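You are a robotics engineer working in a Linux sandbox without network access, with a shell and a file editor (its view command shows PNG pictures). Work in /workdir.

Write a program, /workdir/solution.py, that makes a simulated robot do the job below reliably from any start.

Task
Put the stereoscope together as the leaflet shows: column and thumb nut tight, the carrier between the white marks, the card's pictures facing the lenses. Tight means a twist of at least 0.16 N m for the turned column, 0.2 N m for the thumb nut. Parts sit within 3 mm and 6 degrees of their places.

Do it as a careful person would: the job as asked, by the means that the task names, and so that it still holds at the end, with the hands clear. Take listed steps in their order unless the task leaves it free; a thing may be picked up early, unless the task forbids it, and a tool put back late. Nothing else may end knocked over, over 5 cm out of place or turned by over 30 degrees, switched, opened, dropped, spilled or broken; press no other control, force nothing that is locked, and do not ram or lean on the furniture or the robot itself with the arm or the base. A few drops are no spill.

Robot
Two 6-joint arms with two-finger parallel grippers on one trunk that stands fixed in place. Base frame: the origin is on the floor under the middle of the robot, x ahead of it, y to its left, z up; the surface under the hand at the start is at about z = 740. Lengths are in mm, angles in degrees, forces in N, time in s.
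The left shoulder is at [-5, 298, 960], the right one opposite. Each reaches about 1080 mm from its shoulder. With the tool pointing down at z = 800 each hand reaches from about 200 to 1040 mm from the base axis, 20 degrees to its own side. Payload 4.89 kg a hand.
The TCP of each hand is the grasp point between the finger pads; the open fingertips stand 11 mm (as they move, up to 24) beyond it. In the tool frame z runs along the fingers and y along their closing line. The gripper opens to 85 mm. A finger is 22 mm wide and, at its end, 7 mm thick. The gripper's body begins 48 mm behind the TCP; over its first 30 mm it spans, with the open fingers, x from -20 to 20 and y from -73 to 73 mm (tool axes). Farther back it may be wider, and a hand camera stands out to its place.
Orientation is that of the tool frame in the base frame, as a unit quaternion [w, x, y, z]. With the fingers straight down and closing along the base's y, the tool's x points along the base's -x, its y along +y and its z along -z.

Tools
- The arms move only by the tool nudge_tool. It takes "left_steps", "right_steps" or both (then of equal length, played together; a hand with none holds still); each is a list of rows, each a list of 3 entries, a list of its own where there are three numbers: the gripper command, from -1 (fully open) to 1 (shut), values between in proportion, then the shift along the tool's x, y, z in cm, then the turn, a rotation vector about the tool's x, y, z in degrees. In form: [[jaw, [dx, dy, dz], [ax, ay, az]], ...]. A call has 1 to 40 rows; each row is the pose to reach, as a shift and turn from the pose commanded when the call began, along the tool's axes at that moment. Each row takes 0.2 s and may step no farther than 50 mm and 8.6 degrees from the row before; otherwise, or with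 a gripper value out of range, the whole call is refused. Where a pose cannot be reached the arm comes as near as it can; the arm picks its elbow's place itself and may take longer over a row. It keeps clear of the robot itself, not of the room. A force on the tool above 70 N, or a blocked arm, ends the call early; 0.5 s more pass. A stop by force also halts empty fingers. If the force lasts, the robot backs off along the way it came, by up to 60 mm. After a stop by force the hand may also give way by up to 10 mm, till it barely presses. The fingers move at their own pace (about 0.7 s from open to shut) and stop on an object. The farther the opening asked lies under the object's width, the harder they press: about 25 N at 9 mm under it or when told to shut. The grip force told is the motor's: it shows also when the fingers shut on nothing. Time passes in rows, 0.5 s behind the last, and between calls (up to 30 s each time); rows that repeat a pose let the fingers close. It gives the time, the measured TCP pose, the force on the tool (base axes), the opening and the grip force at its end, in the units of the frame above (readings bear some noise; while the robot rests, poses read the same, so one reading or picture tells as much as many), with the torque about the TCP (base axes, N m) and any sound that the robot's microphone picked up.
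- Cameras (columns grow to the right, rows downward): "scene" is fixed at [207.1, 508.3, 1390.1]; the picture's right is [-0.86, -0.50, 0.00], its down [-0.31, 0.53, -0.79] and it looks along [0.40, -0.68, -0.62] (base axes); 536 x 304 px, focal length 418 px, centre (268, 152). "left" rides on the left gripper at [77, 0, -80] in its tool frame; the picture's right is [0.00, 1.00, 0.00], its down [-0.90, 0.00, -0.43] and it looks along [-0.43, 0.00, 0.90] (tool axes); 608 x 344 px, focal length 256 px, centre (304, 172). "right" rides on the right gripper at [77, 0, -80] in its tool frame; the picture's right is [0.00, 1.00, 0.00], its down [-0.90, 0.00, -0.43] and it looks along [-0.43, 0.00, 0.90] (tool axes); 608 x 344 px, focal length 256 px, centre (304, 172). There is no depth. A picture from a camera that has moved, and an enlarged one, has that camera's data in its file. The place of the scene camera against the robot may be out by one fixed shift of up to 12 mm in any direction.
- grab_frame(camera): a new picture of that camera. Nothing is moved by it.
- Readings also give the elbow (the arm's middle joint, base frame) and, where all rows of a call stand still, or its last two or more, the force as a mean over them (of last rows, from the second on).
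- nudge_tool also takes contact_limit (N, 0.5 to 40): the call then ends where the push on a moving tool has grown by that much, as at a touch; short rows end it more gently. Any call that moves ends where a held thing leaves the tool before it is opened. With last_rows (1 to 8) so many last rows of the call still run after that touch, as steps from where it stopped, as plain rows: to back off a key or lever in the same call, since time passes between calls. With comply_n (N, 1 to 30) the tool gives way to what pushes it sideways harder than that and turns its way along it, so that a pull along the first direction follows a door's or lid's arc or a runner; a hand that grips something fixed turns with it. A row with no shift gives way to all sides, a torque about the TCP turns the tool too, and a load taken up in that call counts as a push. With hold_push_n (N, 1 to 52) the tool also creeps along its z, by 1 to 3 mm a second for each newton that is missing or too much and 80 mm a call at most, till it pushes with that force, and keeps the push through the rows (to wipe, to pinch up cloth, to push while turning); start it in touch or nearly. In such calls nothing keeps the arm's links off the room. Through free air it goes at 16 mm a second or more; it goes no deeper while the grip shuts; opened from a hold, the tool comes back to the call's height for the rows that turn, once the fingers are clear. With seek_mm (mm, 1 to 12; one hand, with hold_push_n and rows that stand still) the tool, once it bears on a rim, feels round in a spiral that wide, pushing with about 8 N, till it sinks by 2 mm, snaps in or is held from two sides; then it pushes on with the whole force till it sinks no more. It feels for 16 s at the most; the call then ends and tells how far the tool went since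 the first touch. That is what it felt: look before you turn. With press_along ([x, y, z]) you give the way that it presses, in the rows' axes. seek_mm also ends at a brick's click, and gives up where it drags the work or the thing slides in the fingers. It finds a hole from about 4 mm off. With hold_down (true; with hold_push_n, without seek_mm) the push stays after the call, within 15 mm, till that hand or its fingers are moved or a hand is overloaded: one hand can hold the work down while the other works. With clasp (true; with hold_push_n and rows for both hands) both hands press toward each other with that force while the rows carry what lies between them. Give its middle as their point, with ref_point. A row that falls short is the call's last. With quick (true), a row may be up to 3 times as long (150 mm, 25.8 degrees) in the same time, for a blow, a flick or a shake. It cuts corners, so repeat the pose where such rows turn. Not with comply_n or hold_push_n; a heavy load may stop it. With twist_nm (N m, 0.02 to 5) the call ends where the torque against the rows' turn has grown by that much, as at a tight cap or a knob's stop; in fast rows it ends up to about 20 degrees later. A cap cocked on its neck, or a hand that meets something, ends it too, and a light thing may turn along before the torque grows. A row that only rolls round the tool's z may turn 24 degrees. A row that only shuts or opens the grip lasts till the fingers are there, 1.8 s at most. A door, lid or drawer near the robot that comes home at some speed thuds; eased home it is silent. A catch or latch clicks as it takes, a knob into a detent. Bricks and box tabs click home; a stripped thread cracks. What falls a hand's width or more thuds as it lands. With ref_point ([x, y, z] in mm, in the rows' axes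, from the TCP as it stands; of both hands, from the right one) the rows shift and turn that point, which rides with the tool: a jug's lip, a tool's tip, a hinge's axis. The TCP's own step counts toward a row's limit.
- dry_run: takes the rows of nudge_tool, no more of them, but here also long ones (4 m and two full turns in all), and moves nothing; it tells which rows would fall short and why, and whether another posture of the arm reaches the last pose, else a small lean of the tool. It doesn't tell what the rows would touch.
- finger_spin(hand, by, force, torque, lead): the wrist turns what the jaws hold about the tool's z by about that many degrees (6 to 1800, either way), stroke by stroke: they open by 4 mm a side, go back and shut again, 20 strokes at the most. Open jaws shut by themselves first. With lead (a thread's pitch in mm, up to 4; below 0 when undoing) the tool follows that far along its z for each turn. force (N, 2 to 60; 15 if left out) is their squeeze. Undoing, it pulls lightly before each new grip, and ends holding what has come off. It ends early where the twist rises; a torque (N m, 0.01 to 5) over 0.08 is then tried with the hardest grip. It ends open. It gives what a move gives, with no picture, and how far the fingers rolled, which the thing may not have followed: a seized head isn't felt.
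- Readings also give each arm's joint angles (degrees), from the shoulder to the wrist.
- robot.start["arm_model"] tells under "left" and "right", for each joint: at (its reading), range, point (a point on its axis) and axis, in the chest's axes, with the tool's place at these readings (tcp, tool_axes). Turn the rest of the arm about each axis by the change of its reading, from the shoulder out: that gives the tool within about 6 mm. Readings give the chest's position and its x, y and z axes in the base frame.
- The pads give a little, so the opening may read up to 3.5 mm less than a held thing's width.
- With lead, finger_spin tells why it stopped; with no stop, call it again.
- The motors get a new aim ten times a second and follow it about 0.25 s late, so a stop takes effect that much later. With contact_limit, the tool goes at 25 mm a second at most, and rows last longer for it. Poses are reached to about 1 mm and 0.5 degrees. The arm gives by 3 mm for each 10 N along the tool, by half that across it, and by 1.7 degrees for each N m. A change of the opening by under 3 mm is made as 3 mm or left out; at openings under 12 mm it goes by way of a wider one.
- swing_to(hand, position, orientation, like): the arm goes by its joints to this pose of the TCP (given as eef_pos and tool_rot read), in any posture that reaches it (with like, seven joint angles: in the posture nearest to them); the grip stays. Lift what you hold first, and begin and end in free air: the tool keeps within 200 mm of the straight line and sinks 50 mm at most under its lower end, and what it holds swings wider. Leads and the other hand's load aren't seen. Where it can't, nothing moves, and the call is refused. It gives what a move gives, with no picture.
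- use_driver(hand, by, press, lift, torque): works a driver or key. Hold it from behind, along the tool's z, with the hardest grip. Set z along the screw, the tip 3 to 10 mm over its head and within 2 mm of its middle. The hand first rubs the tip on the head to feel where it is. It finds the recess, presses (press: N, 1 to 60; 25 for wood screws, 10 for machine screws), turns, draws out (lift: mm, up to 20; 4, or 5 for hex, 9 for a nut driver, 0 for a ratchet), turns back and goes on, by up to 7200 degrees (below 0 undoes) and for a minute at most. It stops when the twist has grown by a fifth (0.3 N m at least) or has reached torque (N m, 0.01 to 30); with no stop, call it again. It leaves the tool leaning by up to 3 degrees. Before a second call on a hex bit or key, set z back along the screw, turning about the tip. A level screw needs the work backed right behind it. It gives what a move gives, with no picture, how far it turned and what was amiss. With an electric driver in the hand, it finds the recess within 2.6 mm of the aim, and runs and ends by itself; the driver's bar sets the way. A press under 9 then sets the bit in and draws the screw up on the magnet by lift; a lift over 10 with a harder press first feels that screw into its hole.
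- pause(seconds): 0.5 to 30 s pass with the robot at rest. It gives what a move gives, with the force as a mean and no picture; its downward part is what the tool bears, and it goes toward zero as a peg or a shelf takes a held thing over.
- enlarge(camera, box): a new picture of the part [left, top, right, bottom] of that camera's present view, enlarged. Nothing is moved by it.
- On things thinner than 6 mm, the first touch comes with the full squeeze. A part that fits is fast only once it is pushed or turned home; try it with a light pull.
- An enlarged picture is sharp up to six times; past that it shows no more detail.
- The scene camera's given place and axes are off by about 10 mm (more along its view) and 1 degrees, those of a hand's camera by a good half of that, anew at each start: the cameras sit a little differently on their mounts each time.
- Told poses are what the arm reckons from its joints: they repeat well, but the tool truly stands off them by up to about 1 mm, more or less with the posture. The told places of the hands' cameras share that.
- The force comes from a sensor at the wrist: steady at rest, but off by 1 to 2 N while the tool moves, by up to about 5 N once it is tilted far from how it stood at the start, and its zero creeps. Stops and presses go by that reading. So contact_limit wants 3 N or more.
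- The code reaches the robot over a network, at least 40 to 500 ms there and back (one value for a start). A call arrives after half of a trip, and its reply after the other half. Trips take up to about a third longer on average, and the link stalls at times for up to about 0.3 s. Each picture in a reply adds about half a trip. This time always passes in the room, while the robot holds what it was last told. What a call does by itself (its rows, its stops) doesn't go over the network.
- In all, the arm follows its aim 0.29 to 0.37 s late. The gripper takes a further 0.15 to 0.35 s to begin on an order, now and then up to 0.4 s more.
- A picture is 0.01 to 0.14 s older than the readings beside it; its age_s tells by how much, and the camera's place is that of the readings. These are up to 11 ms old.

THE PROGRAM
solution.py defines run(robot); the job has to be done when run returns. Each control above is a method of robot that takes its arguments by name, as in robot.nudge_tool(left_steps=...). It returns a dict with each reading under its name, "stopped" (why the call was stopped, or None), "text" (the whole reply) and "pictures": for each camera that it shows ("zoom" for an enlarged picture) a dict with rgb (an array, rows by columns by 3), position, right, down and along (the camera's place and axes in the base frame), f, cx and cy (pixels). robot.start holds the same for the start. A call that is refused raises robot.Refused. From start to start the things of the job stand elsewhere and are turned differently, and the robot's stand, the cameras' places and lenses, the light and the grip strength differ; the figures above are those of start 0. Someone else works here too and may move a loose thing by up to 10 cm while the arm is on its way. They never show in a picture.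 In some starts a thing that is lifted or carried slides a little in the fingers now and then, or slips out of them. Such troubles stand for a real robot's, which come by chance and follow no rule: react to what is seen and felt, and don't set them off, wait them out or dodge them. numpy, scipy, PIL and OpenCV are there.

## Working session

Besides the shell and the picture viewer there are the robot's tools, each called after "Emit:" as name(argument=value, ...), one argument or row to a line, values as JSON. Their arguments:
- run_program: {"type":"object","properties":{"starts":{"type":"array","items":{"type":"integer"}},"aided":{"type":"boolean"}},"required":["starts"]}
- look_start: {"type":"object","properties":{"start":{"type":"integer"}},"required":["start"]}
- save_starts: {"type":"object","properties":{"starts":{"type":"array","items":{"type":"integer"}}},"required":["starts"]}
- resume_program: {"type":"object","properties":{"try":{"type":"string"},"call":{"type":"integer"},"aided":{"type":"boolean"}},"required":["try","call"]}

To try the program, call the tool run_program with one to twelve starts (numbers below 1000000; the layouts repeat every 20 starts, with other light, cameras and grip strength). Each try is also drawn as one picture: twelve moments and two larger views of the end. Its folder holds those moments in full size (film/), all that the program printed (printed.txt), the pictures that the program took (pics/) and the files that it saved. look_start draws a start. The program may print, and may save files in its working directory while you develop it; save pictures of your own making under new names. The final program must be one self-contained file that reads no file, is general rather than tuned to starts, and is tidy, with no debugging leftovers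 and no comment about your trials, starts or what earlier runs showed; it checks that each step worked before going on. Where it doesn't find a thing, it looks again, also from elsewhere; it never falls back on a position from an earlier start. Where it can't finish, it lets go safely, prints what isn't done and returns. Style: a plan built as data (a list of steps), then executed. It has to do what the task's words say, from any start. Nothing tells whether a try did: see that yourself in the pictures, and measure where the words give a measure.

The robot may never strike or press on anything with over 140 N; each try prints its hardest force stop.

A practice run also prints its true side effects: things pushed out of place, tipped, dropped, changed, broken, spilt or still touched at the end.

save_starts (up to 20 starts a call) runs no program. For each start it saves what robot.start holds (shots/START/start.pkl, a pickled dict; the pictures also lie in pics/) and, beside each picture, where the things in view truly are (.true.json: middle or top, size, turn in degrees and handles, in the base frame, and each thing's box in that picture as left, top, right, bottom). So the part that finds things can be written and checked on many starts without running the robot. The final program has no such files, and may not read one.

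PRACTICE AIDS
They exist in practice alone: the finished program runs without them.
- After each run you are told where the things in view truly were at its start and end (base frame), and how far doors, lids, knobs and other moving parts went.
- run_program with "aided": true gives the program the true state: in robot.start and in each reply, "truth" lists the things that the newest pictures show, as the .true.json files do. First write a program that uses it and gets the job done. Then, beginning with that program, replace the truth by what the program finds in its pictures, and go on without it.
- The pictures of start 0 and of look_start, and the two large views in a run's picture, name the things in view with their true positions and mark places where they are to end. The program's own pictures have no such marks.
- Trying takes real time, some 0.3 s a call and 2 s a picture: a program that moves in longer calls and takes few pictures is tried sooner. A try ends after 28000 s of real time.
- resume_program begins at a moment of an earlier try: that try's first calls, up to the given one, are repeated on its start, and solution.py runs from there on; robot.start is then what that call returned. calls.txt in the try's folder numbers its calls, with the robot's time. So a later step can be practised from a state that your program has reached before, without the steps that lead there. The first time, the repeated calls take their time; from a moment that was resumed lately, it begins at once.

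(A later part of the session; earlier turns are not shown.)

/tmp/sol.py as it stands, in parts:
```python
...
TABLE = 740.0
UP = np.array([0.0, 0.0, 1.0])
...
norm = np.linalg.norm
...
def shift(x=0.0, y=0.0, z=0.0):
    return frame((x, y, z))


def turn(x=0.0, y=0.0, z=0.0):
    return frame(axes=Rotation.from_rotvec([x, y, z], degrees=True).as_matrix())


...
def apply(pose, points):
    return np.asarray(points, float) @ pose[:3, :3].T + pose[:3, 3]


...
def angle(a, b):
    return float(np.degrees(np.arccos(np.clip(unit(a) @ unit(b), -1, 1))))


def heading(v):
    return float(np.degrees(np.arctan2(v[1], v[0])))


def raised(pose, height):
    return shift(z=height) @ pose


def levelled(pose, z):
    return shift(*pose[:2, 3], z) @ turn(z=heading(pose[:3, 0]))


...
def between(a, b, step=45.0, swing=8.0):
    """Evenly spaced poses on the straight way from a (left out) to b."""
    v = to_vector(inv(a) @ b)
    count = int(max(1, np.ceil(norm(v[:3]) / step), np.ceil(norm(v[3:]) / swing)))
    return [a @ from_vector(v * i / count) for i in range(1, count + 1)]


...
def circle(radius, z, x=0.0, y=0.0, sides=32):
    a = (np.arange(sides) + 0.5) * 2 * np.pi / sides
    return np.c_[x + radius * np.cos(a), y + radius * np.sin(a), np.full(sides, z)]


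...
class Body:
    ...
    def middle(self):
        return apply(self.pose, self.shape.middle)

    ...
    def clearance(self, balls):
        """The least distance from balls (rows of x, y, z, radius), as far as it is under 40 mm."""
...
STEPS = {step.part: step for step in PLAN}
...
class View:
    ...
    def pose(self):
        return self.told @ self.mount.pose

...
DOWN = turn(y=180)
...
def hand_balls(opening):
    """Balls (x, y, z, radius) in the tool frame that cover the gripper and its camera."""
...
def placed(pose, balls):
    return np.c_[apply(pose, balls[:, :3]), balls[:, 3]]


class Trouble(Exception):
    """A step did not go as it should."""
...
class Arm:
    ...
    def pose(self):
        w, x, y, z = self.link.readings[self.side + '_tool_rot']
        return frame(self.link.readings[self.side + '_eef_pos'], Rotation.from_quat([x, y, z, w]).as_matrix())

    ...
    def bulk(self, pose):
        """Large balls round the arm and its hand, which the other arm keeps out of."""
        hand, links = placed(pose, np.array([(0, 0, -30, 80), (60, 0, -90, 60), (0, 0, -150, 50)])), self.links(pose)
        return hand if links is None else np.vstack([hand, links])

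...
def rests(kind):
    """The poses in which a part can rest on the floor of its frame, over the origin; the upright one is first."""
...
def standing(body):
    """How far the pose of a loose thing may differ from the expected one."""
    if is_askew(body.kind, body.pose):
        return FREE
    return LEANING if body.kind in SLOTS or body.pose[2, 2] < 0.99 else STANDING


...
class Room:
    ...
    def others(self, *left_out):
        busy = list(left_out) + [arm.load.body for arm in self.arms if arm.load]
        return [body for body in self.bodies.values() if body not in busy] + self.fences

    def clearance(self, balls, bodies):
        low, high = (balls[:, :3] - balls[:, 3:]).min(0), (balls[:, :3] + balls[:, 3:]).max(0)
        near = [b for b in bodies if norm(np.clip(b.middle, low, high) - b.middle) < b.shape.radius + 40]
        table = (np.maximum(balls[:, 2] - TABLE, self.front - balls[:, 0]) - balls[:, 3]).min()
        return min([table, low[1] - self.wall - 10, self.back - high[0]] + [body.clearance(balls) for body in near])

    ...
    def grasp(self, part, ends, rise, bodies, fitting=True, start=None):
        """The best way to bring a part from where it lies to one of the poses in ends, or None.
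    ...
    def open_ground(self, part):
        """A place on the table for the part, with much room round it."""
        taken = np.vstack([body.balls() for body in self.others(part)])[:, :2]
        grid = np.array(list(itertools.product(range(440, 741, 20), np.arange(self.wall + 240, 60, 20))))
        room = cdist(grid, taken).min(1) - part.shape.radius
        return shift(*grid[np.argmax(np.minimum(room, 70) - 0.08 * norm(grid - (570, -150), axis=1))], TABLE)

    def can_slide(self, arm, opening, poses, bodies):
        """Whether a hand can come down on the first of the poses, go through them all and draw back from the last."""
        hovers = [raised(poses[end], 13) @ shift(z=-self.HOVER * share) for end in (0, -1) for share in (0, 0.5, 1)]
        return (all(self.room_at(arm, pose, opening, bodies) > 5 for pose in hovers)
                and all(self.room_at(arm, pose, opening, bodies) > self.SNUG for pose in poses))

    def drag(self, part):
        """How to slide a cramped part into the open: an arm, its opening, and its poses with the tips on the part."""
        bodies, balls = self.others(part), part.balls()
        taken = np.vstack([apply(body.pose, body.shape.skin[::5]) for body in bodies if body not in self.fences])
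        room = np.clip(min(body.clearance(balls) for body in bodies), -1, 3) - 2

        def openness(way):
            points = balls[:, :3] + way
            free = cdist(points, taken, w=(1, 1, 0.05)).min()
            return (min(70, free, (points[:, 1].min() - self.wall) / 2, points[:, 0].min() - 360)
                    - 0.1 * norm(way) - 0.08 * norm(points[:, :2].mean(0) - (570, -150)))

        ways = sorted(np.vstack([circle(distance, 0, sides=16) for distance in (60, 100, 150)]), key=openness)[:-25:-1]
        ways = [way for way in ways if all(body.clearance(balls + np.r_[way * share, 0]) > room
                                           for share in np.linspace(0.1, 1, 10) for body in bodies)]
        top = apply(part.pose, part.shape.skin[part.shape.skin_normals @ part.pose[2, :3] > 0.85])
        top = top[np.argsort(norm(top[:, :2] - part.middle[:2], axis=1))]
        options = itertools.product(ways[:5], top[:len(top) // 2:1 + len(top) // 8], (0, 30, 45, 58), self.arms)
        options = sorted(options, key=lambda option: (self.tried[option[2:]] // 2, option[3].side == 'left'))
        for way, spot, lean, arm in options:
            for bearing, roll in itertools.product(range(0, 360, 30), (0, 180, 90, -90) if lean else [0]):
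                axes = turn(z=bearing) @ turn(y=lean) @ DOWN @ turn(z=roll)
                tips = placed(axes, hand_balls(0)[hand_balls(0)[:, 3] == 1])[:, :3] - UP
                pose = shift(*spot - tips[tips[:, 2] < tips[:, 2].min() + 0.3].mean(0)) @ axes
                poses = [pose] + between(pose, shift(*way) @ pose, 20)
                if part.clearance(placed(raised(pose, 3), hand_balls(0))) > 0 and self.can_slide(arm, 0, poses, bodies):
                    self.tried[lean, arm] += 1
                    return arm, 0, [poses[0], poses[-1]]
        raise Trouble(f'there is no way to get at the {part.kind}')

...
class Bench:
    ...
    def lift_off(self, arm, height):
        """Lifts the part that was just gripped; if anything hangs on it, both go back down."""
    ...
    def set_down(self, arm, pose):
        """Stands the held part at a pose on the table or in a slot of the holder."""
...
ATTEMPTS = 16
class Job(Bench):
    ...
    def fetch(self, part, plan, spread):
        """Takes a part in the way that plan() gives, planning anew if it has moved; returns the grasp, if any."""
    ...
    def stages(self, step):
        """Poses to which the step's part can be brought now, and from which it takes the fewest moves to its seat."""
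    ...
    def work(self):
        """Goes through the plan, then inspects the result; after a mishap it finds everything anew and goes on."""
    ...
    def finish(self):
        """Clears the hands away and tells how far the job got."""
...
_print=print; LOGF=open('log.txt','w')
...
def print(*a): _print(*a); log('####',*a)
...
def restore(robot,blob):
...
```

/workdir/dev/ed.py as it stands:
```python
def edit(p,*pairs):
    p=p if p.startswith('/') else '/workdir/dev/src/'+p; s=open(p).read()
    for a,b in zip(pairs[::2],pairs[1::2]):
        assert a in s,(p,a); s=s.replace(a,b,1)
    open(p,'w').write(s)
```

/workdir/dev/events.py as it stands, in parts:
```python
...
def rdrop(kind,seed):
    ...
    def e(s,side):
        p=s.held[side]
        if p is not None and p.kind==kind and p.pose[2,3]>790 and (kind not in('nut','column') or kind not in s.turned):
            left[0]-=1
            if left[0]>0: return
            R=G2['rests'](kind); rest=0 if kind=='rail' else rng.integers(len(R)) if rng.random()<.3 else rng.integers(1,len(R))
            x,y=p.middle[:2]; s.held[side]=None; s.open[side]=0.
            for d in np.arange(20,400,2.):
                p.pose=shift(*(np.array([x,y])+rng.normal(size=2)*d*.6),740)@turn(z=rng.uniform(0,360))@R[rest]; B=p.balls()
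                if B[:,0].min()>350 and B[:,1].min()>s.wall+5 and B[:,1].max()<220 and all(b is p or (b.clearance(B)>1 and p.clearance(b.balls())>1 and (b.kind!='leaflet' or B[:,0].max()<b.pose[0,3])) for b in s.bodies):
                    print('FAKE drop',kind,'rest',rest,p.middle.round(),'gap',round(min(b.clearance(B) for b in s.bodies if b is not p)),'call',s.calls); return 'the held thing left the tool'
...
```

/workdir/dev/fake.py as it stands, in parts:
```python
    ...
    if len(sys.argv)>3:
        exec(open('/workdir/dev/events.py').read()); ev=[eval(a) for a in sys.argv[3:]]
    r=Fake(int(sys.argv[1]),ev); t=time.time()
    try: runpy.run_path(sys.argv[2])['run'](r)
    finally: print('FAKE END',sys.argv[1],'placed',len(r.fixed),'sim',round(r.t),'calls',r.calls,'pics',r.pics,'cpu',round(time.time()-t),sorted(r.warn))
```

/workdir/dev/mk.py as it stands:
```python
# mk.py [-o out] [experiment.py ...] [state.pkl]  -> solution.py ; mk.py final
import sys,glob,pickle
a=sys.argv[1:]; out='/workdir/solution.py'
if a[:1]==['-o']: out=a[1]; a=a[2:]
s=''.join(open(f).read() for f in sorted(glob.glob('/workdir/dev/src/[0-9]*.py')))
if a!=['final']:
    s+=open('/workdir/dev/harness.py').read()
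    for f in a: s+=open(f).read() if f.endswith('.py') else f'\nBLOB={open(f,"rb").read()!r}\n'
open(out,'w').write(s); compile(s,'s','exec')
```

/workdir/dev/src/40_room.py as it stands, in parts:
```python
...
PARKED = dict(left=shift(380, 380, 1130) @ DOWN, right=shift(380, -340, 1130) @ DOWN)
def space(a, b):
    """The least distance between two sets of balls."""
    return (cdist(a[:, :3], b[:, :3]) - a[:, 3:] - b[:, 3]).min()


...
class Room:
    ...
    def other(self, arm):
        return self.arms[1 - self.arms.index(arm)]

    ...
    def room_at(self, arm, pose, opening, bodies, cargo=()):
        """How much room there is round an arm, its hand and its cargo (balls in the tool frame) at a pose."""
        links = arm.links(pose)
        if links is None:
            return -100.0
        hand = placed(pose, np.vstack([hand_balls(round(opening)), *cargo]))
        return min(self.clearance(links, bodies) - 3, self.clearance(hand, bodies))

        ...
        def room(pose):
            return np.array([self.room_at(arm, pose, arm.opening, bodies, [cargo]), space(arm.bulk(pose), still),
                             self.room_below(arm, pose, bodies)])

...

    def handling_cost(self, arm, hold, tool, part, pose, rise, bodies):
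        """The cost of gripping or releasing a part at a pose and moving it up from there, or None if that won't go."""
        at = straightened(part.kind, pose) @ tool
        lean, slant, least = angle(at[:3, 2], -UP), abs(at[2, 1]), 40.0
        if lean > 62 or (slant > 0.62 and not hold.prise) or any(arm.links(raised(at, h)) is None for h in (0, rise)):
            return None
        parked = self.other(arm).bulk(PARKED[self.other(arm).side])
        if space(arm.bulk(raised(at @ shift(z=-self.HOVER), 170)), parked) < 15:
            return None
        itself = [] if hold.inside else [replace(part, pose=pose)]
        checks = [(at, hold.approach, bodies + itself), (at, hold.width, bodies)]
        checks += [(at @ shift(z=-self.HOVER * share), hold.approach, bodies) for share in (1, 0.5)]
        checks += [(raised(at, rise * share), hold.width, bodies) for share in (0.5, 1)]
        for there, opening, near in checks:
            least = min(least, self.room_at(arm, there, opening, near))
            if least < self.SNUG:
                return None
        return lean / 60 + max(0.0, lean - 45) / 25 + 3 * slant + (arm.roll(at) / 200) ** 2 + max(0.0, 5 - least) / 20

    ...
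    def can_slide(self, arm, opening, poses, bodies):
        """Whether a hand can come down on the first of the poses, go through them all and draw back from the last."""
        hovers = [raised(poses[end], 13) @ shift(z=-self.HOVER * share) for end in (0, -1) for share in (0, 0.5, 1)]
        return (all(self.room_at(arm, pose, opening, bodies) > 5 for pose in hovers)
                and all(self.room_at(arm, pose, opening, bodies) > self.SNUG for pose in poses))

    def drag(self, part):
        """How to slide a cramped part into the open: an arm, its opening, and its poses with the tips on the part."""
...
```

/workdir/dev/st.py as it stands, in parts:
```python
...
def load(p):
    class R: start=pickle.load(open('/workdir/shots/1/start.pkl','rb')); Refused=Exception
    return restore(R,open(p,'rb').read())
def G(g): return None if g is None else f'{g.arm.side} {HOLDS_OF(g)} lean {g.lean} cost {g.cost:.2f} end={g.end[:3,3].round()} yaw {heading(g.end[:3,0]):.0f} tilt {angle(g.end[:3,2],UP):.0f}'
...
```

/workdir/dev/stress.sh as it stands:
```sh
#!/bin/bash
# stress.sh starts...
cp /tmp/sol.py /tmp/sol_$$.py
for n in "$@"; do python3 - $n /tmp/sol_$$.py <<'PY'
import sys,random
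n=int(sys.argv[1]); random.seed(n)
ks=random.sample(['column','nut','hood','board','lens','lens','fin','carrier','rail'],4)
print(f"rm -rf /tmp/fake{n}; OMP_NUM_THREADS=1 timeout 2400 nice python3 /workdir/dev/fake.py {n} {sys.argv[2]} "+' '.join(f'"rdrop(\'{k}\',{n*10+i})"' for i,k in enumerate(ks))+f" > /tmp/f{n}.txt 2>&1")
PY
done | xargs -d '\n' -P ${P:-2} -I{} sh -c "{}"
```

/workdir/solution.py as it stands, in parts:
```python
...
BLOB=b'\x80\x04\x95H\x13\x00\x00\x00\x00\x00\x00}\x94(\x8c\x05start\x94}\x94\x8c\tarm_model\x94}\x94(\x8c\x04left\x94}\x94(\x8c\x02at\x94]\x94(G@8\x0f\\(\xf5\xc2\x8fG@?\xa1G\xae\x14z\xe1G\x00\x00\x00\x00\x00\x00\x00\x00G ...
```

```bash
cd /workdir; for n in $(seq 300 319); do [ -f /tmp/f$n.txt ] && { echo "== $n"; grep -v "held thing left" /tmp/f$n.txt | cut -c1-170 | uniq -c | tail -n 22; }; done
```

```text
== 300
      1 FAKE drop column rest 1 [ 433. -292.  756.] gap 40 call 64
      1 FAKE drop rail rest 0 [ 512. -217.  751.] gap 16 call 163
      1 FAKE drop board rest 1 [ 525. -234.  749.] gap 6 call 317
      1 board: the board has slipped out of the fingers
     15 board: there is no free way for the left arm
      1 Not done: board, lens 1, lens 2, fin, carrier, card
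      1 FAKE END 300 placed 4 sim 1381 calls 725 pics 282 cpu 782 []
== 301
      1 FAKE drop board rest 1 [ 621. -269.  749.] gap 11 call 183
      1 board: the board has slipped out of the fingers
     15 board: there is no free way for the left arm
      1 Not done: board, lens 1, lens 2, fin, carrier, card
      1 FAKE END 301 placed 4 sim 1186 calls 603 pics 239 cpu 727 []
== 302
      1 FAKE drop rail rest 0 [ 827. -187.  751.] gap 14 call 86
      1 rail: the rail has slipped out of the fingers
      1 FAKE drop nut rest 1 [530. -47. 753.] gap 40 call 144
      1 FAKE drop board rest 1 [628. -76. 749.] gap 14 call 291
      1 board: the board has slipped out of the fingers
      1 FAKE presses on board
      1 FAKE drop fin rest 0 [ 675. -200.  770.] gap 16 call 459
      1 The stereoscope is put together.
      1 FAKE END 302 placed 10 sim 1118 calls 571 pics 197 cpu 229 []
== 303
      1 FAKE drop nut rest 2 [ 576. -202.  747.] gap 5 call 106
      1 FAKE presses on nut
      1 FAKE: nut hits rail call 180
      1 FAKE: nut hits foot call 181
      1 FAKE: hand hits foot call 181
      1 FAKE: hand hits rail call 181
      1 FAKE: hand hits column call 181
      1 nut: nudge_tool was refused: step [  -0.04    1.02 -129.06    0.11   -0.12    0.11]
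      1 FAKE: column hits rail call 186
     13 nut: the column is not where it was
      1 Not done: nut, hood, board, lens 1, lens 2, fin, carrier, card
      1 FAKE END 303 placed 1 sim 823 calls 460 pics 195 cpu 355 ['column hits rail', 'hand hits column', 'hand hits foot', 'hand hits rail', 'nut hits foot', 'nut hits rail']
== 304
      1 FAKE drop hood rest 1 [ 498. -101.  764.] gap 35 call 154
      1 hood: the hood has slipped out of the fingers
      1 FAKE: hand hits hood call 177
     15 hood: the fingers met something on their way round the hood
      1 Not done: hood, board, lens 1, lens 2, fin, carrier, card
      1 FAKE END 304 placed 3 sim 986 calls 531 pics 200 cpu 249 ['hand hits hood']
== 305
      1 FAKE drop hood rest 2 [ 508. -297.  764.] gap 40 call 153
      1 FAKE: hand hits hood call 176
     14 hood: the fingers met something on their way round the hood
      1 hood: the fingers did not close on the hood
      1 Not done: hood, board, lens 1, lens 2, fin, carrier, card
      1 FAKE END 305 placed 3 sim 1010 calls 534 pics 199 cpu 264 ['hand hits hood']
== 306
      1 FAKE drop hood rest 3 [ 822. -132.  771.] gap 39 call 153
      1 FAKE presses on hood
      1 FAKE: hand hits hood call 201
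     14 hood: the fingers met something on their way round the hood
      1 Not done: hood, board, lens 1, lens 2, fin, carrier, card
      1 FAKE END 306 placed 3 sim 1056 calls 549 pics 199 cpu 551 ['hand hits hood']
== 307
== 308
      1 FAKE drop rail rest 0 [ 874. -173.  751.] gap 15 call 87
      1 rail: the rail has slipped out of the fingers
      1 FAKE drop hood rest 2 [ 676. -253.  764.] gap 14 call 197
      1 hood: the hood has slipped out of the fingers
      1 FAKE: hand hits hood call 220
     15 hood: the fingers met something on their way round the hood
      1 Not done: hood, board, lens 1, lens 2, fin, carrier, card
      1 FAKE END 308 placed 3 sim 1117 calls 588 pics 218 cpu 317 ['hand hits hood']
== 309
```

```bash
cd /workdir; pkill -f stress.sh; pkill -f xargs; pkill -f fake.py; for n in 300 301; do grep -v "^    call" /tmp/fake$n/log.txt | awk '/board has slipped/{f=1} f' | grep -v examine | cut -c1-200 | head -14; ls /tmp/fake$n/state* | head -14; done; grep -n "call17[0-9]\|call18[0-6]" -B1 /tmp/fake303/log.txt | cut -c1-200; cat dev/st.py
```

```text
#### board: the board has slipped out of the fingers
  follow_rail: at=[ 546.2 -130.9  860. ] yaw=80.0 tilt=0.0 ERR=[-0.1 -0.1  0. ] T80/0 cpu=2.7
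  find_fallen: board e=0.75 c=0.90 at=[ 540.7 -200.8  751.5] yaw=65.6 tilt=93.3 ERR=[ 0.1 -0.3  0.3] T-115/93 cpu=9.7
  survey: wall -575.0 front 0.0 mount [-2.97 -2.39  0.74 -0.12 -0.21 -0.26] cpu=21.6
===== board t 684.5 call 344
  stages: 8 [(90, 93), (135, 93), (180, 93), (-135, 93), (-90, 93), (-45, 93), (0, 93), (45, 93)] cpu=5.2
  sweep: None 
  drag: left at [ 510. -275.  773.] z [ 0.73  0.42 -0.53] way [-58.85  11.71  -0.  ] cpu=9.5
#### board: there is no free way for the left arm
  follow_rail: at=[ 546.1 -130.9  860. ] yaw=80.0 tilt=0.0 ERR=[-0.1 -0.1  0. ] T80/0 cpu=2.7
  find_fallen: board e=0.73 c=0.91 at=[ 540.7 -200.8  751.5] yaw=63.7 tilt=93.3 ERR=[ 0.1 -0.3  0.4] T-115/93 cpu=7.9
  survey: wall -575.0 front 0.0 mount [-2.97 -2.39  0.74 -0.12 -0.21 -0.26] cpu=19.3
===== board t 733.9 call 371
  stages: 8 [(90, 93), (135, 93), (180, 93), (-135, 93), (-90, 93), (-45, 93), (0, 93), (45, 93)] cpu=4.8
/tmp/fake300/state_023_column.pkl
/tmp/fake300/state_043_column.pkl
/tmp/fake300/state_064_trouble.pkl
/tmp/fake300/state_084_column.pkl
/tmp/fake300/state_103_column.pkl
/tmp/fake300/state_143_rail.pkl
/tmp/fake300/state_163_trouble.pkl
/tmp/fake300/state_180_rail.pkl
/tmp/fake300/state_205_nut.pkl
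/tmp/fake300/state_226_nut.pkl
/tmp/fake300/state_268_hood.pkl
/tmp/fake300/state_294_board.pkl
/tmp/fake300/state_317_trouble.pkl
/tmp/fake300/state_344_board.pkl
#### board: the board has slipped out of the fingers
  follow_rail: at=[ 572.  -171.8  860. ] yaw=120.0 tilt=0.0 ERR=[-0.  -0.2  0. ] T-240/0 cpu=2.8
  find_fallen: board e=0.71 c=0.90 at=[ 610.4 -233.4  751.1] yaw=106.9 tilt=93.0 ERR=[-0.1  0.2  0.2] T-73/93 cpu=8.1
  survey: wall -575.0 front 0.0 mount [ 1.52 -1.46 -0.18 -0.25 -0.09 -0.12] cpu=19.8
===== board t 423.8 call 208
  stages: 8 [(90, 93), (135, 93), (180, 93), (-135, 93), (-90, 93), (-45, 93), (0, 93), (45, 93)] cpu=5.2
  sweep: None 
  drag: left at [ 605. -278.  774.] z [ 0.73  0.42 -0.53] way [-49.89 -33.33  -0.  ] cpu=8.2
#### board: there is no free way for the left arm
  follow_rail: at=[ 572.  -171.9  860. ] yaw=120.0 tilt=0.0 ERR=[-0.  -0.2  0. ] T-240/0 cpu=3.5
  find_fallen: board e=0.75 c=0.89 at=[ 610.4 -233.4  751.4] yaw=107.0 tilt=93.3 ERR=[-0.1  0.2  0.2] T-73/93 cpu=7.9
  survey: wall -575.0 front 0.0 mount [ 1.52 -1.46 -0.18 -0.25 -0.09 -0.12] cpu=21.0
===== board t 477.4 call 236
  stages: 8 [(90, 93), (135, 93), (180, 93), (-135, 93), (-90, 93), (-45, 93), (0, 93), (45, 93)] cpu=5.6
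/tmp/fake301/state_023_column.pkl
/tmp/fake301/state_064_rail.pkl
/tmp/fake301/state_091_nut.pkl
/tmp/fake301/state_133_hood.pkl
/tmp/fake301/state_160_board.pkl
/tmp/fake301/state_183_trouble.pkl
/tmp/fake301/state_208_board.pkl
/tmp/fake301/state_210_trouble.pkl
/tmp/fake301/state_236_board.pkl
/tmp/fake301/state_238_trouble.pkl
/tmp/fake301/state_264_board.pkl
/tmp/fake301/state_266_trouble.pkl
/tmp/fake301/state_292_board.pkl
/tmp/fake301/state_294_trouble.pkl
216-  confirm#26 nut n=3 0.76 last=0.74 d=[ 0.  -0.  -0.2 -0.   0.  -1.1] at=[ 542.5 -251.4  738.1] yaw=13.8 tilt=0.0 ERR=[ 0.5 -0.4 -1.9] T-78/180
217:    call170 t=327.4 r pause {'seconds': 0.8} pos=[541.9, -251.6, 767.7] F=[0, 0, 0] T=0 o=40.0  
218-  weigh: 0 
219:    call171 t=329.6 r  {} pos=[541.9, -251.6, 767.7] F=[0, 0, 0] T=0 o=25.6  
--
221-  rolls: (-160, 160) 
222:    call173 t=332.1 r  {} pos=[541.5, -251.7, 797.9] F=[0, 0, 0] T=0 o=25.6  
223:    call174 t=333.4 r pause {'seconds': 0.8} pos=[541.5, -251.7, 797.9] F=[0, 0, 0] T=0 o=25.6  
224-  weigh: 0 
225:    call175 t=340.6 r  {'quick': False} pos=[528.1, -99.7, 944.7] F=[0, 0, 0] T=0 o=25.6  
226-  grip#27 nut share=0.73/0.72 change=[ 0.  0.  0. -0.  0.  0.] seen-grip=[-0.2  0.  -1.8 -0.   0.4 -0. ] TRUE-in-tool=[-1.1  0.4 20.7] est=[-0.6  0.  20.7] T81/180 est174/0
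227:    call177 t=343.1 r  {'quick': False, 'contact_limit': 6} pos=[620.6, -138.0, 929.7] F=[0, 0, 0] T=0 o=25.6  
228-  confirm#28 foot n=3 0.93 last=0.91 d=[-0.   0.   0.1 -0.   0.  -0.1] at=[ 620.  -138.   740.1] yaw=-15.4 tilt=0.0 ERR=[ 0.  -0.   0.1] T-173/0
229:    call179 t=346.0 r  {'contact_limit': 5} pos=[620.6, -138.0, 916.7] F=[0, 0, 0] T=0 o=25.6  
230:    call180 t=351.0 r  {'contact_limit': 3.5} pos=[620.6, -138.0, 894.7] F=[0, 0, 0] T=0 o=25.6  
231-  lower: -5.0 [-0.   0.  -5.  -0.   0.1 -0. ] 
232:    call181 t=357.0 r  {'hold_push_n': 6, 'twist_nm': 0.14} pos=[620.3, -137.4, 767.7] F=[0, 0, 0] T=0 o=25.6  
233:    call182 t=362.0 r  {} pos=[620.4, -137.2, 770.2] F=[0, 0, 0] T=0 o=35.5  
234-#### nut: nudge_tool was refused: step [  -0.04    1.02 -129.06    0.11   -0.12    0.11]
235:    call183 t=364.2 r  {} pos=[620.2, -136.9, 770.2] F=[0, 0, 0] T=0 o=47.5  
236:    call184 t=366.4 r  {} pos=[619.8, -136.4, 840.0] F=[0, 0, 0] T=0 o=47.5  
237:    call185 t=368.6 r  {} pos=[619.8, -136.4, 840.0] F=[0, 0, 0] T=0 o=31.0  
238:    call186 t=372.4 r  {'quick': True} pos=[462.7, -148.8, 1081.8] F=[0, 0, 0] T=0 o=31.0  
# load a state for offline planning:  j=load(path)
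import sys,glob,pickle,time,os
os.makedirs('/tmp/st',exist_ok=True); os.chdir('/tmp/st')
exec(compile(''.join(open(f).read() for f in sorted(glob.glob('/workdir/dev/src/[0-9]*.py')))+open('/workdir/dev/harness.py').read(),'src','exec'))
def load(p):
    class R: start=pickle.load(open('/workdir/shots/1/start.pkl','rb')); Refused=Exception
    return restore(R,open(p,'rb').read())
def G(g): return None if g is None else f'{g.arm.side} {HOLDS_OF(g)} lean {g.lean} cost {g.cost:.2f} end={g.end[:3,3].round()} yaw {heading(g.end[:3,0]):.0f} tilt {angle(g.end[:3,2],UP):.0f}'
def HOLDS_OF(g): return (g.hold.point,g.hold.reach)
```

```bash
cd /workdir; cat > /tmp/t.py <<'EOF'
exec(open('/workdir/dev/ed.py').read())
edit('40_room.py',
'''        parked = self.other(arm).bulk(PARKED[self.other(arm).side])
        if space(arm.bulk(raised(at @ shift(z=-self.HOVER), 170)), parked) < 15:
            return None
''','''        if self.crowds(arm, at):
            return None
''',
'''    def handling_cost(self''','''    def crowds(self, arm, pose):
        """Whether an arm would come too near the other, parked one on its way down to a pose."""
        parked = self.other(arm).bulk(PARKED[self.other(arm).side])
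        return space(arm.bulk(raised(pose @ shift(z=-self.HOVER), 170)), parked) < 15

    def handling_cost(self''',
'''        return (all(self.room_at(arm, pose, opening, bodies) > 5 for pose in hovers)
''','''        return (all(self.room_at(arm, pose, opening, bodies) > 5 for pose in hovers)
                and not any(self.crowds(arm, poses[end]) for end in (0, -1))
''')
EOF
python3 /tmp/t.py; cat > /tmp/a.py <<'EOF'
exec(open('/workdir/dev/st.py').read())
for p in ('/tmp/fake300/state_344_board.pkl','/tmp/fake301/state_208_board.pkl'):
    j=load(p); part=j.bodies['board']
    for k,b in j.bodies.items(): _print(k,b.middle.round(),round(heading(b.pose[:3,0])),end='; ')
    _print(); _print(part.pose.round(2))
    t=time.time()
    try: r=j.room.drag(part); _print(r[0].side,r[2][0][:3,3],r[2][0][:3,2],(r[2][1]-r[2][0])[:3,3])
    except Trouble as e: _print(e)
    _print(time.time()-t)
EOF
python3 /tmp/a.py; grep "examine.* nut" /tmp/fake303/log.txt | cut -c1-170 | sed -n 3,22p
```

```text
foot [ 546. -131.  759.] -17; holder [ 667. -398.  748.] -4; leaflet [ 965. -239.  873.] 0; rail [ 548. -121.  871.] 80; hood [ 526. -247.  903.] 80; nut [ 546. -131.  879.] 177; column [ 546. -131.  825.] 178; carrier [732. -47. 769.] -50; board [ 525. -234.  749.] 65; fin [509. 150. 770.] 17; card [ 703. -401.  791.] -4; lens 1 [ 635. -351.  779.] -4; lens 2 [ 629. -441.  779.] -4; 
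[[   0.02    0.91   -0.42  540.75]
 [   0.05   -0.42   -0.9  -200.78]
 [  -1.      0.     -0.06  751.16]
 [   0.      0.      0.      1.  ]]
there is no way to get at the board
9.4761323928833
foot [ 572. -172.  759.] -11; holder [ 763. -450.  748.] -11; leaflet [1049. -244.  872.] -1; rail [ 567. -163.  871.] 120; hood [ 631. -274.  903.] 120; nut [ 572. -172.  879.] 172; column [ 572. -172.  825.] 175; carrier [827.  80. 769.] -27; board [ 621. -269.  749.] 107; fin [ 748. -218.  770.] -93; card [ 797. -457.  790.] -11; lens 1 [ 737. -398.  779.] -12; lens 2 [ 719. -486.  779.] -12; 
[[  -0.02    0.96    0.28  610.37]
 [   0.05    0.29   -0.96 -233.44]
 [  -1.     -0.     -0.06  751.16]
 [   0.      0.      0.      1.  ]]
there is no way to get at the board
9.723717212677002
  examine nut n=8 e=0.22 c=0.30 d=[-6.9 -5.5 -0.2  0.   0.  -0. ] at=[ 626.9 -132.4  871.8] yaw=-180.0 tilt=0.0 ERR=[ 50.9  69.6 131.8] T-78/180
  examine nut n=8 e=0.74 c=0.89 d=[-0.5  1.3 -0.7 -0.  -0.   0. ] at=[ 575.8 -201.6  739.3] yaw=-15.0 tilt=0.0 ERR=[-0.2  0.4 -0.7] T-78/180
  examine nut n=8 e=0.76 c=0.90 d=[   0.     0.1   14.8 -180.    -0.5    0. ] at=[ 575.8 -201.5  754.1] yaw=-14.6 tilt=180.0 ERR=[-0.2  0.5  0.1] T-78/180
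  examine nut n=8 e=0.76 c=0.90 d=[  1.9  -1.2  11.5 178.4  -0.2 -23.9] at=[ 576.  -201.7  754.2] yaw=124.5 tilt=178.3 ERR=[-0.1  0.5  0.2] T-78/180
  examine nut n=8 e=0.76 c=0.90 d=[-1.3  1.7  3.5 15.3 -0.1  0.3] at=[ 575.9 -201.7  754.2] yaw=-152.7 tilt=178.3 ERR=[-0.2  0.5  0.2] T-78/180
  examine nut n=8 e=0.76 c=0.90 d=[  1.    1.7  11.6 164.8  -0.1   0.2] at=[ 576.  -201.7  754.2] yaw=41.4 tilt=178.2 ERR=[-0.1  0.5  0.2] T-78/180
  examine nut n=8 e=0.76 c=0.90 d=[  -1.7    0.8   11.6 -178.1    0.8  -23.9] at=[ 576.  -201.7  754.2] yaw=-42.1 tilt=178.3 ERR=[-0.2  0.5  0.2] T-78/180
  examine nut n=8 e=0.76 c=0.90 d=[-1.6 -1.2  3.4  0.  15.2  0.2] at=[ 576.  -201.7  754.2] yaw=-55.5 tilt=178.2 ERR=[-0.1  0.5  0.2] T-78/180
  examine nut n=8 e=0.76 c=0.90 d=[  1.6   1.2   3.4  -0.  -15.2   0.2] at=[ 576.  -201.7  754.2] yaw=124.5 tilt=178.2 ERR=[-0.1  0.5  0.2] T-78/180
  examine nut n=8 e=0.76 c=0.89 d=[  1.3  -1.7   3.5 -15.3   0.1   0.3] at=[ 575.9 -201.7  754.2] yaw=27.3 tilt=178.3 ERR=[-0.2  0.5  0.2] T-78/180
  examine nut n=8 e=0.76 c=0.90 d=[  -1.    -1.7   11.6 -164.8    0.1    0.2] at=[ 576.  -201.7  754.2] yaw=-138.6 tilt=178.2 ERR=[-0.1  0.5  0.2] T-78/180
  examine nut n=8 e=0.76 c=0.90 d=[  -1.9    2.1   14.1 -180.    -0.6    0. ] at=[ 575.9 -201.5  754.1] yaw=-14.6 tilt=180.0 ERR=[-0.1  0.5  0.1] T-78/180
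  examine nut n=8 e=0.76 c=0.91 d=[-1.8 -0.1 -0.2 -0.6  0.4 -0.2] at=[ 575.9 -201.6  754.2] yaw=165.2 tilt=179.2 ERR=[-0.1  0.5  0.2] T-78/180
  examine nut n=8 e=0.71 c=0.90 d=[-0.1 -0.  -0.4  0.2 -0.1 -0.1] at=[ 542.6 -251.3  754.4] yaw=165.2 tilt=179.8 ERR=[ 0.6 -0.4  0.4] T-78/180
  examine nut n=8 e=0.73 c=0.90 d=[-0.5 -0.4 -0.8 -0.  -0.   0.1] at=[ 542.4 -251.2  739.2] yaw=-14.9 tilt=0.0 ERR=[ 0.4 -0.2 -0.8] T-78/180
  examine#24 nut n=1 e=0.74 c=0.90 d=[ 0.3  0.6 -0.3  0.  -0.   0.4] at=[ 542.8 -250.7  739.7] yaw=-14.5 tilt=0.0 ERR=[ 0.8  0.3 -0.3] T-78/180
```

```bash
cd /workdir; cat > /tmp/a.py <<'EOF'
exec(open('/workdir/dev/st.py').read())
for p in ('/tmp/fake300/state_344_board.pkl','/tmp/fake301/state_208_board.pkl'):
    j=load(p); part=j.bodies['board']; self=j.room
    bodies, balls = self.others(part), part.balls()
    taken = np.vstack([apply(body.pose, body.shape.skin[::5]) for body in bodies if body not in self.fences])
    room = np.clip(min(body.clearance(balls) for body in bodies), -1, 3) - 2
    def openness(way):
        points = balls[:, :3] + way
        free = cdist(points, taken, w=(1, 1, 0.05)).min()
        return (min(70, free, (points[:, 1].min() - self.wall) / 2, points[:, 0].min() - 360)
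                - 0.1 * norm(way) - 0.08 * norm(points[:, :2].mean(0) - (570, -150)))
    ways = sorted(np.vstack([circle(distance, 0, sides=16) for distance in (60, 100, 150)]), key=openness)[::-1]
    ways = [way for way in ways if all(body.clearance(balls + np.r_[way * share, 0]) > room for share in np.linspace(0.1, 1, 10) for body in bodies)]
    _print('now',openness(np.zeros(3)),[(w[:2].round().tolist(),round(openness(w))) for w in ways])
    top = apply(part.pose, part.shape.skin[part.shape.skin_normals @ part.pose[2, :3] > 0.85])
    top = top[np.argsort(norm(top[:, :2] - part.middle[:2], axis=1))]
    arm=j.right
    for spot in top[::1+len(top)//12]:
        ok=[]
        for lean in (0,30,45,58,68):
            for bearing, roll in itertools.product(range(0, 360, 30), (0, 180, 90, -90) if lean else [0]):
                axes = turn(z=bearing) @ turn(y=lean) @ DOWN @ turn(z=roll)
                tips = placed(axes, hand_balls(0)[hand_balls(0)[:, 3] == 1])[:, :3] - UP
                pose = shift(*spot - tips[tips[:, 2] < tips[:, 2].min() + 0.3].mean(0)) @ axes
                if part.clearance(placed(raised(pose, 3), hand_balls(0))) > 0 and self.can_slide(arm,0,[pose],bodies): ok.append((lean,bearing,roll))
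        _print(spot.round(),round(norm(spot[:2]-part.middle[:2])),ok)
EOF
python3 /tmp/a.py
```

```text
now -1.1347733335914674 [([-29.0, -147.0], 17), ([-56.0, -83.0], 10), ([-20.0, -98.0], 8), ([-59.0, 12.0], 6), ([-59.0, -12.0], 5), ([-50.0, -33.0], 5), ([-12.0, -59.0], 4), ([-33.0, -50.0], 4), ([12.0, -59.0], 2), ([20.0, -98.0], -12), ([33.0, -50.0], -13), ([-83.0, -56.0], -13), ([-83.0, -125.0], -23), ([-98.0, 20.0], -26), ([-98.0, -20.0], -27), ([-125.0, -83.0], -64), ([-147.0, 29.0], -83), ([-147.0, -29.0], -85)]
[ 523. -233.  756.] 2 []
[ 521. -222.  757.] 13 []
[ 525. -252.  755.] 18 []
[ 530. -257.  745.] 23 []
[ 499. -248.  744.] 29 []
[ 556. -218.  761.] 35 [(45, 30, -90), (58, 0, 90), (58, 0, -90), (58, 30, 0), (58, 30, -90), (68, 0, 0), (68, 30, 0)]
[ 514. -193.  761.] 42 [(45, 150, 180), (45, 150, 90), (45, 150, -90), (58, 120, 90)]
[ 486. -206.  746.] 48 []
[ 567. -264.  756.] 51 [(58, 30, 90), (68, 30, 0)]
[ 554. -281.  744.] 55 []
[ 582. -246.  757.] 58 [(45, 0, 90), (45, 0, -90), (45, 30, 180), (58, 0, 0), (58, 0, 90), (58, 30, 0), (58, 60, 0), (68, 30, 0)]
[ 586. -234.  761.] 61 [(45, 0, 90), (45, 0, -90), (45, 30, 180), (45, 30, 90), (45, 30, -90), (45, 60, -90), (45, 330, 90), (45, 330, -90), (58, 0, 0), (58, 0, 90), (58, 30, 0), (58, 30, 90), (58, 30, -90), (58, 60, -90)]
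now 1.078071028269445 [([-29.0, -147.0], 16), ([-125.0, -83.0], 10), ([-20.0, -98.0], 5), ([-50.0, -33.0], 4), ([-83.0, -56.0], 4), ([-33.0, -50.0], 3), ([-12.0, -59.0], 3), ([-83.0, -125.0], 2), ([12.0, -59.0], 2), ([-147.0, -29.0], 1), ([50.0, -33.0], 0), ([-56.0, -83.0], -1), ([59.0, -12.0], -10), ([33.0, -50.0], -10), ([-59.0, -12.0], -11), ([20.0, -98.0], -14), ([59.0, 12.0], -15), ([-98.0, -20.0], -17)]
[ 619. -269.  756.] 2 []
[ 609. -262.  757.] 13 []
[ 633. -282.  755.] 18 []
[ 639. -283.  745.] 23 []
[ 611. -296.  744.] 29 []
[ 633. -236.  761.] 35 [(58, 60, 90), (58, 60, -90), (68, 60, 0)]
[ 586. -246.  761.] 42 []
[ 573. -274.  746.] 48 []
[ 672. -263.  756.] 51 [(45, 30, 180), (58, 60, -90)]
[ 673. -285.  744.] 55 []
[ 671. -240.  757.] 58 [(45, 30, 180), (45, 60, 180), (45, 90, 180), (68, 90, 0)]
[ 667. -228.  761.] 61 [(45, 30, 180), (45, 60, 180), (45, 90, 180), (45, 90, -90), (58, 60, 90), (58, 60, -90), (58, 90, 0), (58, 90, -90), (58, 330, 90), (58, 330, -90), (68, 90, 0)]
```

```bash
cd /workdir; cat > /tmp/t.py <<'EOF'
exec(open('/workdir/dev/ed.py').read())
s=open('/workdir/dev/src/40_room.py').read()
a=s.index("        top = top[np.argsort(norm(top[:, :2]"); b=s.index("        raise Trouble(f'there is no way to get at")
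edit('40_room.py',s[a:b],
'''        spots = top[np.argsort(norm(top[:, :2] - part.middle[:2], axis=1))][::1 + len(top) // 14]
        options = itertools.product(spots, (0, 30, 45, 58), self.arms)
        for spot, lean, arm in sorted(options, key=lambda o: (self.tried[o[1:]] // 2, o[2].side == 'left')):
            for bearing, roll in itertools.product(range(0, 360, 30), (0, 180, 90, -90) if lean else [0]):
                axes = turn(z=bearing) @ turn(y=lean) @ DOWN @ turn(z=roll)
                tips = placed(axes, hand_balls(0)[hand_balls(0)[:, 3] == 1])[:, :3] - UP
                pose = shift(*spot - tips[tips[:, 2] < tips[:, 2].min() + 0.3].mean(0)) @ axes
                bears = part.clearance(placed(raised(pose, 3), hand_balls(0))) > 0
                for way in ways[:6] if bears and self.can_slide(arm, 0, [pose], bodies) else ():
                    if self.can_slide(arm, 0, [pose] + between(pose, shift(*way) @ pose, 20), bodies):
                        self.tried[lean, arm] += 1
                        return arm, 0, [pose, shift(*way) @ pose]
''')
edit('/workdir/dev/stress.sh',"'column','nut','hood','board'","'column','nut','board','board'")
edit('/workdir/dev/events.py',"rest=0 if kind=='rail' else","rest=0 if kind=='rail' else rng.integers(2) if kind=='nut' else")
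EOF
python3 /tmp/t.py; cat > /tmp/a.py <<'EOF'
exec(open('/workdir/dev/st.py').read())
for p in ('/tmp/fake300/state_344_board.pkl','/tmp/fake301/state_208_board.pkl'):
    j=load(p); part=j.bodies['board']
    t=time.time()
    try: r=j.room.drag(part); _print(r[0].side,r[2][0][:3,3],r[2][0][:3,2],(r[2][1]-r[2][0])[:3,3])
    except Trouble as e: _print(e)
    _print(time.time()-t)
EOF
python3 /tmp/a.py; python3 dev/mk.py -o /tmp/sol.py; sed -i "s/^try: runpy/try: runpy/" dev/fake.py; printf '\nATTEMPTS=7\n' >> /tmp/sol.py; rm -f /tmp/f3??.txt; nohup dev/stress.sh $(seq 320 359) >/dev/null 2>&1 &
```

```text
right [ 502.95 -190.15  784.98] [ 0.61 -0.35 -0.71] [-58.85  11.71   0.  ]
1.6111798286437988
right [ 691.77 -273.02  776.49] [-0.71  0.   -0.71] [-33.33 -49.89   0.  ]
2.7352302074432373
```

```bash
cd /workdir; ls runs/045_start15[357]/state*nut*; cat > /tmp/a.py <<'EOF'
exec(open('/workdir/dev/st.py').read())
for p in glob.glob('/workdir/runs/045_start15[57]/state*nut*'):
    j=load(p); _print(p)
    for name,rs in (('nut',(1,2)),('carrier',(1,))):
        part=j.bodies[name]
        for r in rs:
            ground=j.room.open_ground(part)
            places=[ground@turn(z=y)@rests(part.kind)[r] for y in range(0,360,45)]
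            g=j.room.grasp(part,places,30,j.room.others(part),fitting=False); _print(name,r,G(g))
            if g: part.pose=g.end
EOF
python3 /tmp/a.py
```

```text
runs/045_start153/state_090_nut.pkl
runs/045_start153/state_110_nut.pkl
runs/045_start155/state_094_nut.pkl
runs/045_start157/state_091_nut.pkl
/workdir/runs/045_start155/state_094_nut.pkl
nut 1 right ((0, 0, 8), 3) lean 52 cost 3.19 end=[ 565. -163.  753.] yaw -74 tilt 90
nut 2 None
carrier 1 right ((0, 86.75, 44), 4) lean -54 cost 3.66 end=[ 412. -298.  762.] yaw 180 tilt 108
/workdir/runs/045_start157/state_091_nut.pkl
nut 1 None
nut 2 None
carrier 1 right ((0, 86.75, 44), 4) lean -46 cost 3.92 end=[760.   0. 762.] yaw -45 tilt 108
```

```bash
cd /workdir; cat > dev/e17.py <<'EOF'

def _places(b,part,r):
    ground=b.room.open_ground(part); return [ground@turn(z=y)@rests(part.kind)[r] for y in range(0,360,45)]
def _lay(b,part,places):
    grasp=b.fetch(part,lambda:b.room.grasp(part,places,30,b.room.others(part),fitting=False),standing(part))
    b.lift_off(grasp.arm,30); b.set_down(grasp.arm,grasp.end); part.pose=grasp.end
def run(robot):
    b=restore(robot,BLOB); nut,carrier=b.bodies['nut'],b.bodies['carrier']
    global ATTEMPTS; ATTEMPTS=7
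    try:
        last=_places(b,nut,2); first=[p for p in _places(b,nut,1) if b.room.grasp(nut,last,30,b.room.others(nut),fitting=False,start=p)]
        _lay(b,nut,first); _lay(b,nut,last)
        _lay(b,carrier,_places(b,carrier,1))
    except Trouble as t: print('setup',t)
    nut.pose=levelled(shift(15,10)@nut.pose,TABLE); b.room.tried.clear()
    b.handled='nut'; b.surveyed=False
    try: b.work()
    finally: b.finish()
EOF
cat > /tmp/a.py <<'EOF'
exec(open('/workdir/dev/st.py').read()); exec(open('/workdir/dev/e17.py').read())
b=load('/workdir/runs/045_start155/state_094_nut.pkl'); nut,carrier=b.bodies['nut'],b.bodies['carrier']
last=_places(b,nut,2); first=[p for p in _places(b,nut,1) if b.room.grasp(nut,last,30,b.room.others(nut),fitting=False,start=p)]
_print(len(first)); g=b.room.grasp(nut,first,30,b.room.others(nut),fitting=False); _print(G(g)); nut.pose=g.end
g=b.room.grasp(nut,last,30,b.room.others(nut),fitting=False); _print(G(g)); nut.pose=g.end
g=b.room.grasp(carrier,_places(b,carrier,1),30,b.room.others(carrier),fitting=False); _print(G(g)); carrier.pose=g.end
_print([(round(heading(p[:3,1])),round(angle(p[:3,2],UP))) for p in b.stages(STEPS['nut'])])
EOF
python3 /tmp/a.py; python3 dev/mk.py dev/e17.py runs/045_start155/state_094_nut.pkl
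```

```text
6
right ((0, 0, 8), 3) lean 45 cost 3.25 end=[ 560. -165.  753.] yaw -119 tilt 90
right ((0, 0, 6), 3) lean -128 cost 3.29 end=[ 560. -158.  754.] yaw -165 tilt 180
right ((0, 86.75, 44), 4) lean -54 cost 3.66 end=[ 412. -298.  762.] yaw 180 tilt 108
[(90, 90), (135, 90), (180, 90), (-135, 90), (-90, 90), (0, 90)]
```

Emit:
resume_program(
  try="045_start155",
  call=94,
  aided=true,
)

```text
start 155: the program ran to its end; ended at 1086 s after 379 calls; force stops 0; side effects: none; picture: runs/047_start155/film.png
truly, at the start (base frame, mm): iron foot middle [761.0, -244.0, 759.0], turned -111.0 degrees; slide rail middle [895.0, -194.0, 751.0], turned -88.0 degrees; eye hood middle [652.0, 48.0, 771.0], turned -35.0 degrees; lens board middle [549.0, -53.0, 777.0], turned -87.0 degrees; framed lens middle [781.0, -420.0, 779.0], turned 3.0 degrees; framed lens middle [786.0, -509.0, 779.0], turned 3.0 degrees; dividing fin middle [772.0, -41.0, 770.0], turned -41.0 degrees; card carrier middle [832.0, 94.0, 769.0], turned -2.0 degrees; stereo card middle [854.0, -461.0, 790.0], turned 3.0 degrees; turned column middle [612.0, -241.0, 799.0], turned -120.0 degrees; thumb nut middle [662.0, -387.0, 747.0], turned -78.0 degrees; new wheel middle [655.0, 325.0, 764.0], turned -90.0 degrees; peg board middle [730.0, 325.0, 752.0], turned -90.0 degrees; corroded wheel middle [805.0, 325.0, 764.0], turned -90.0 degrees; slotted holder middle [819.0, -463.0, 748.0], turned -87.0 degrees
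truly, at the end (base frame, mm): 
nut: the nut has tilted in the fingers
nut: the nut is not where it was
nut: the nut has tilted in the fingers
nut: the nut has tilted in the fingers
nut: the nut has tilted in the fingers
nut: the nut has tilted in the fingers
nut: the nut has tilted in the fingers
Not done: nut, hood, board, lens 1, lens 2, fin, carrier, card
```

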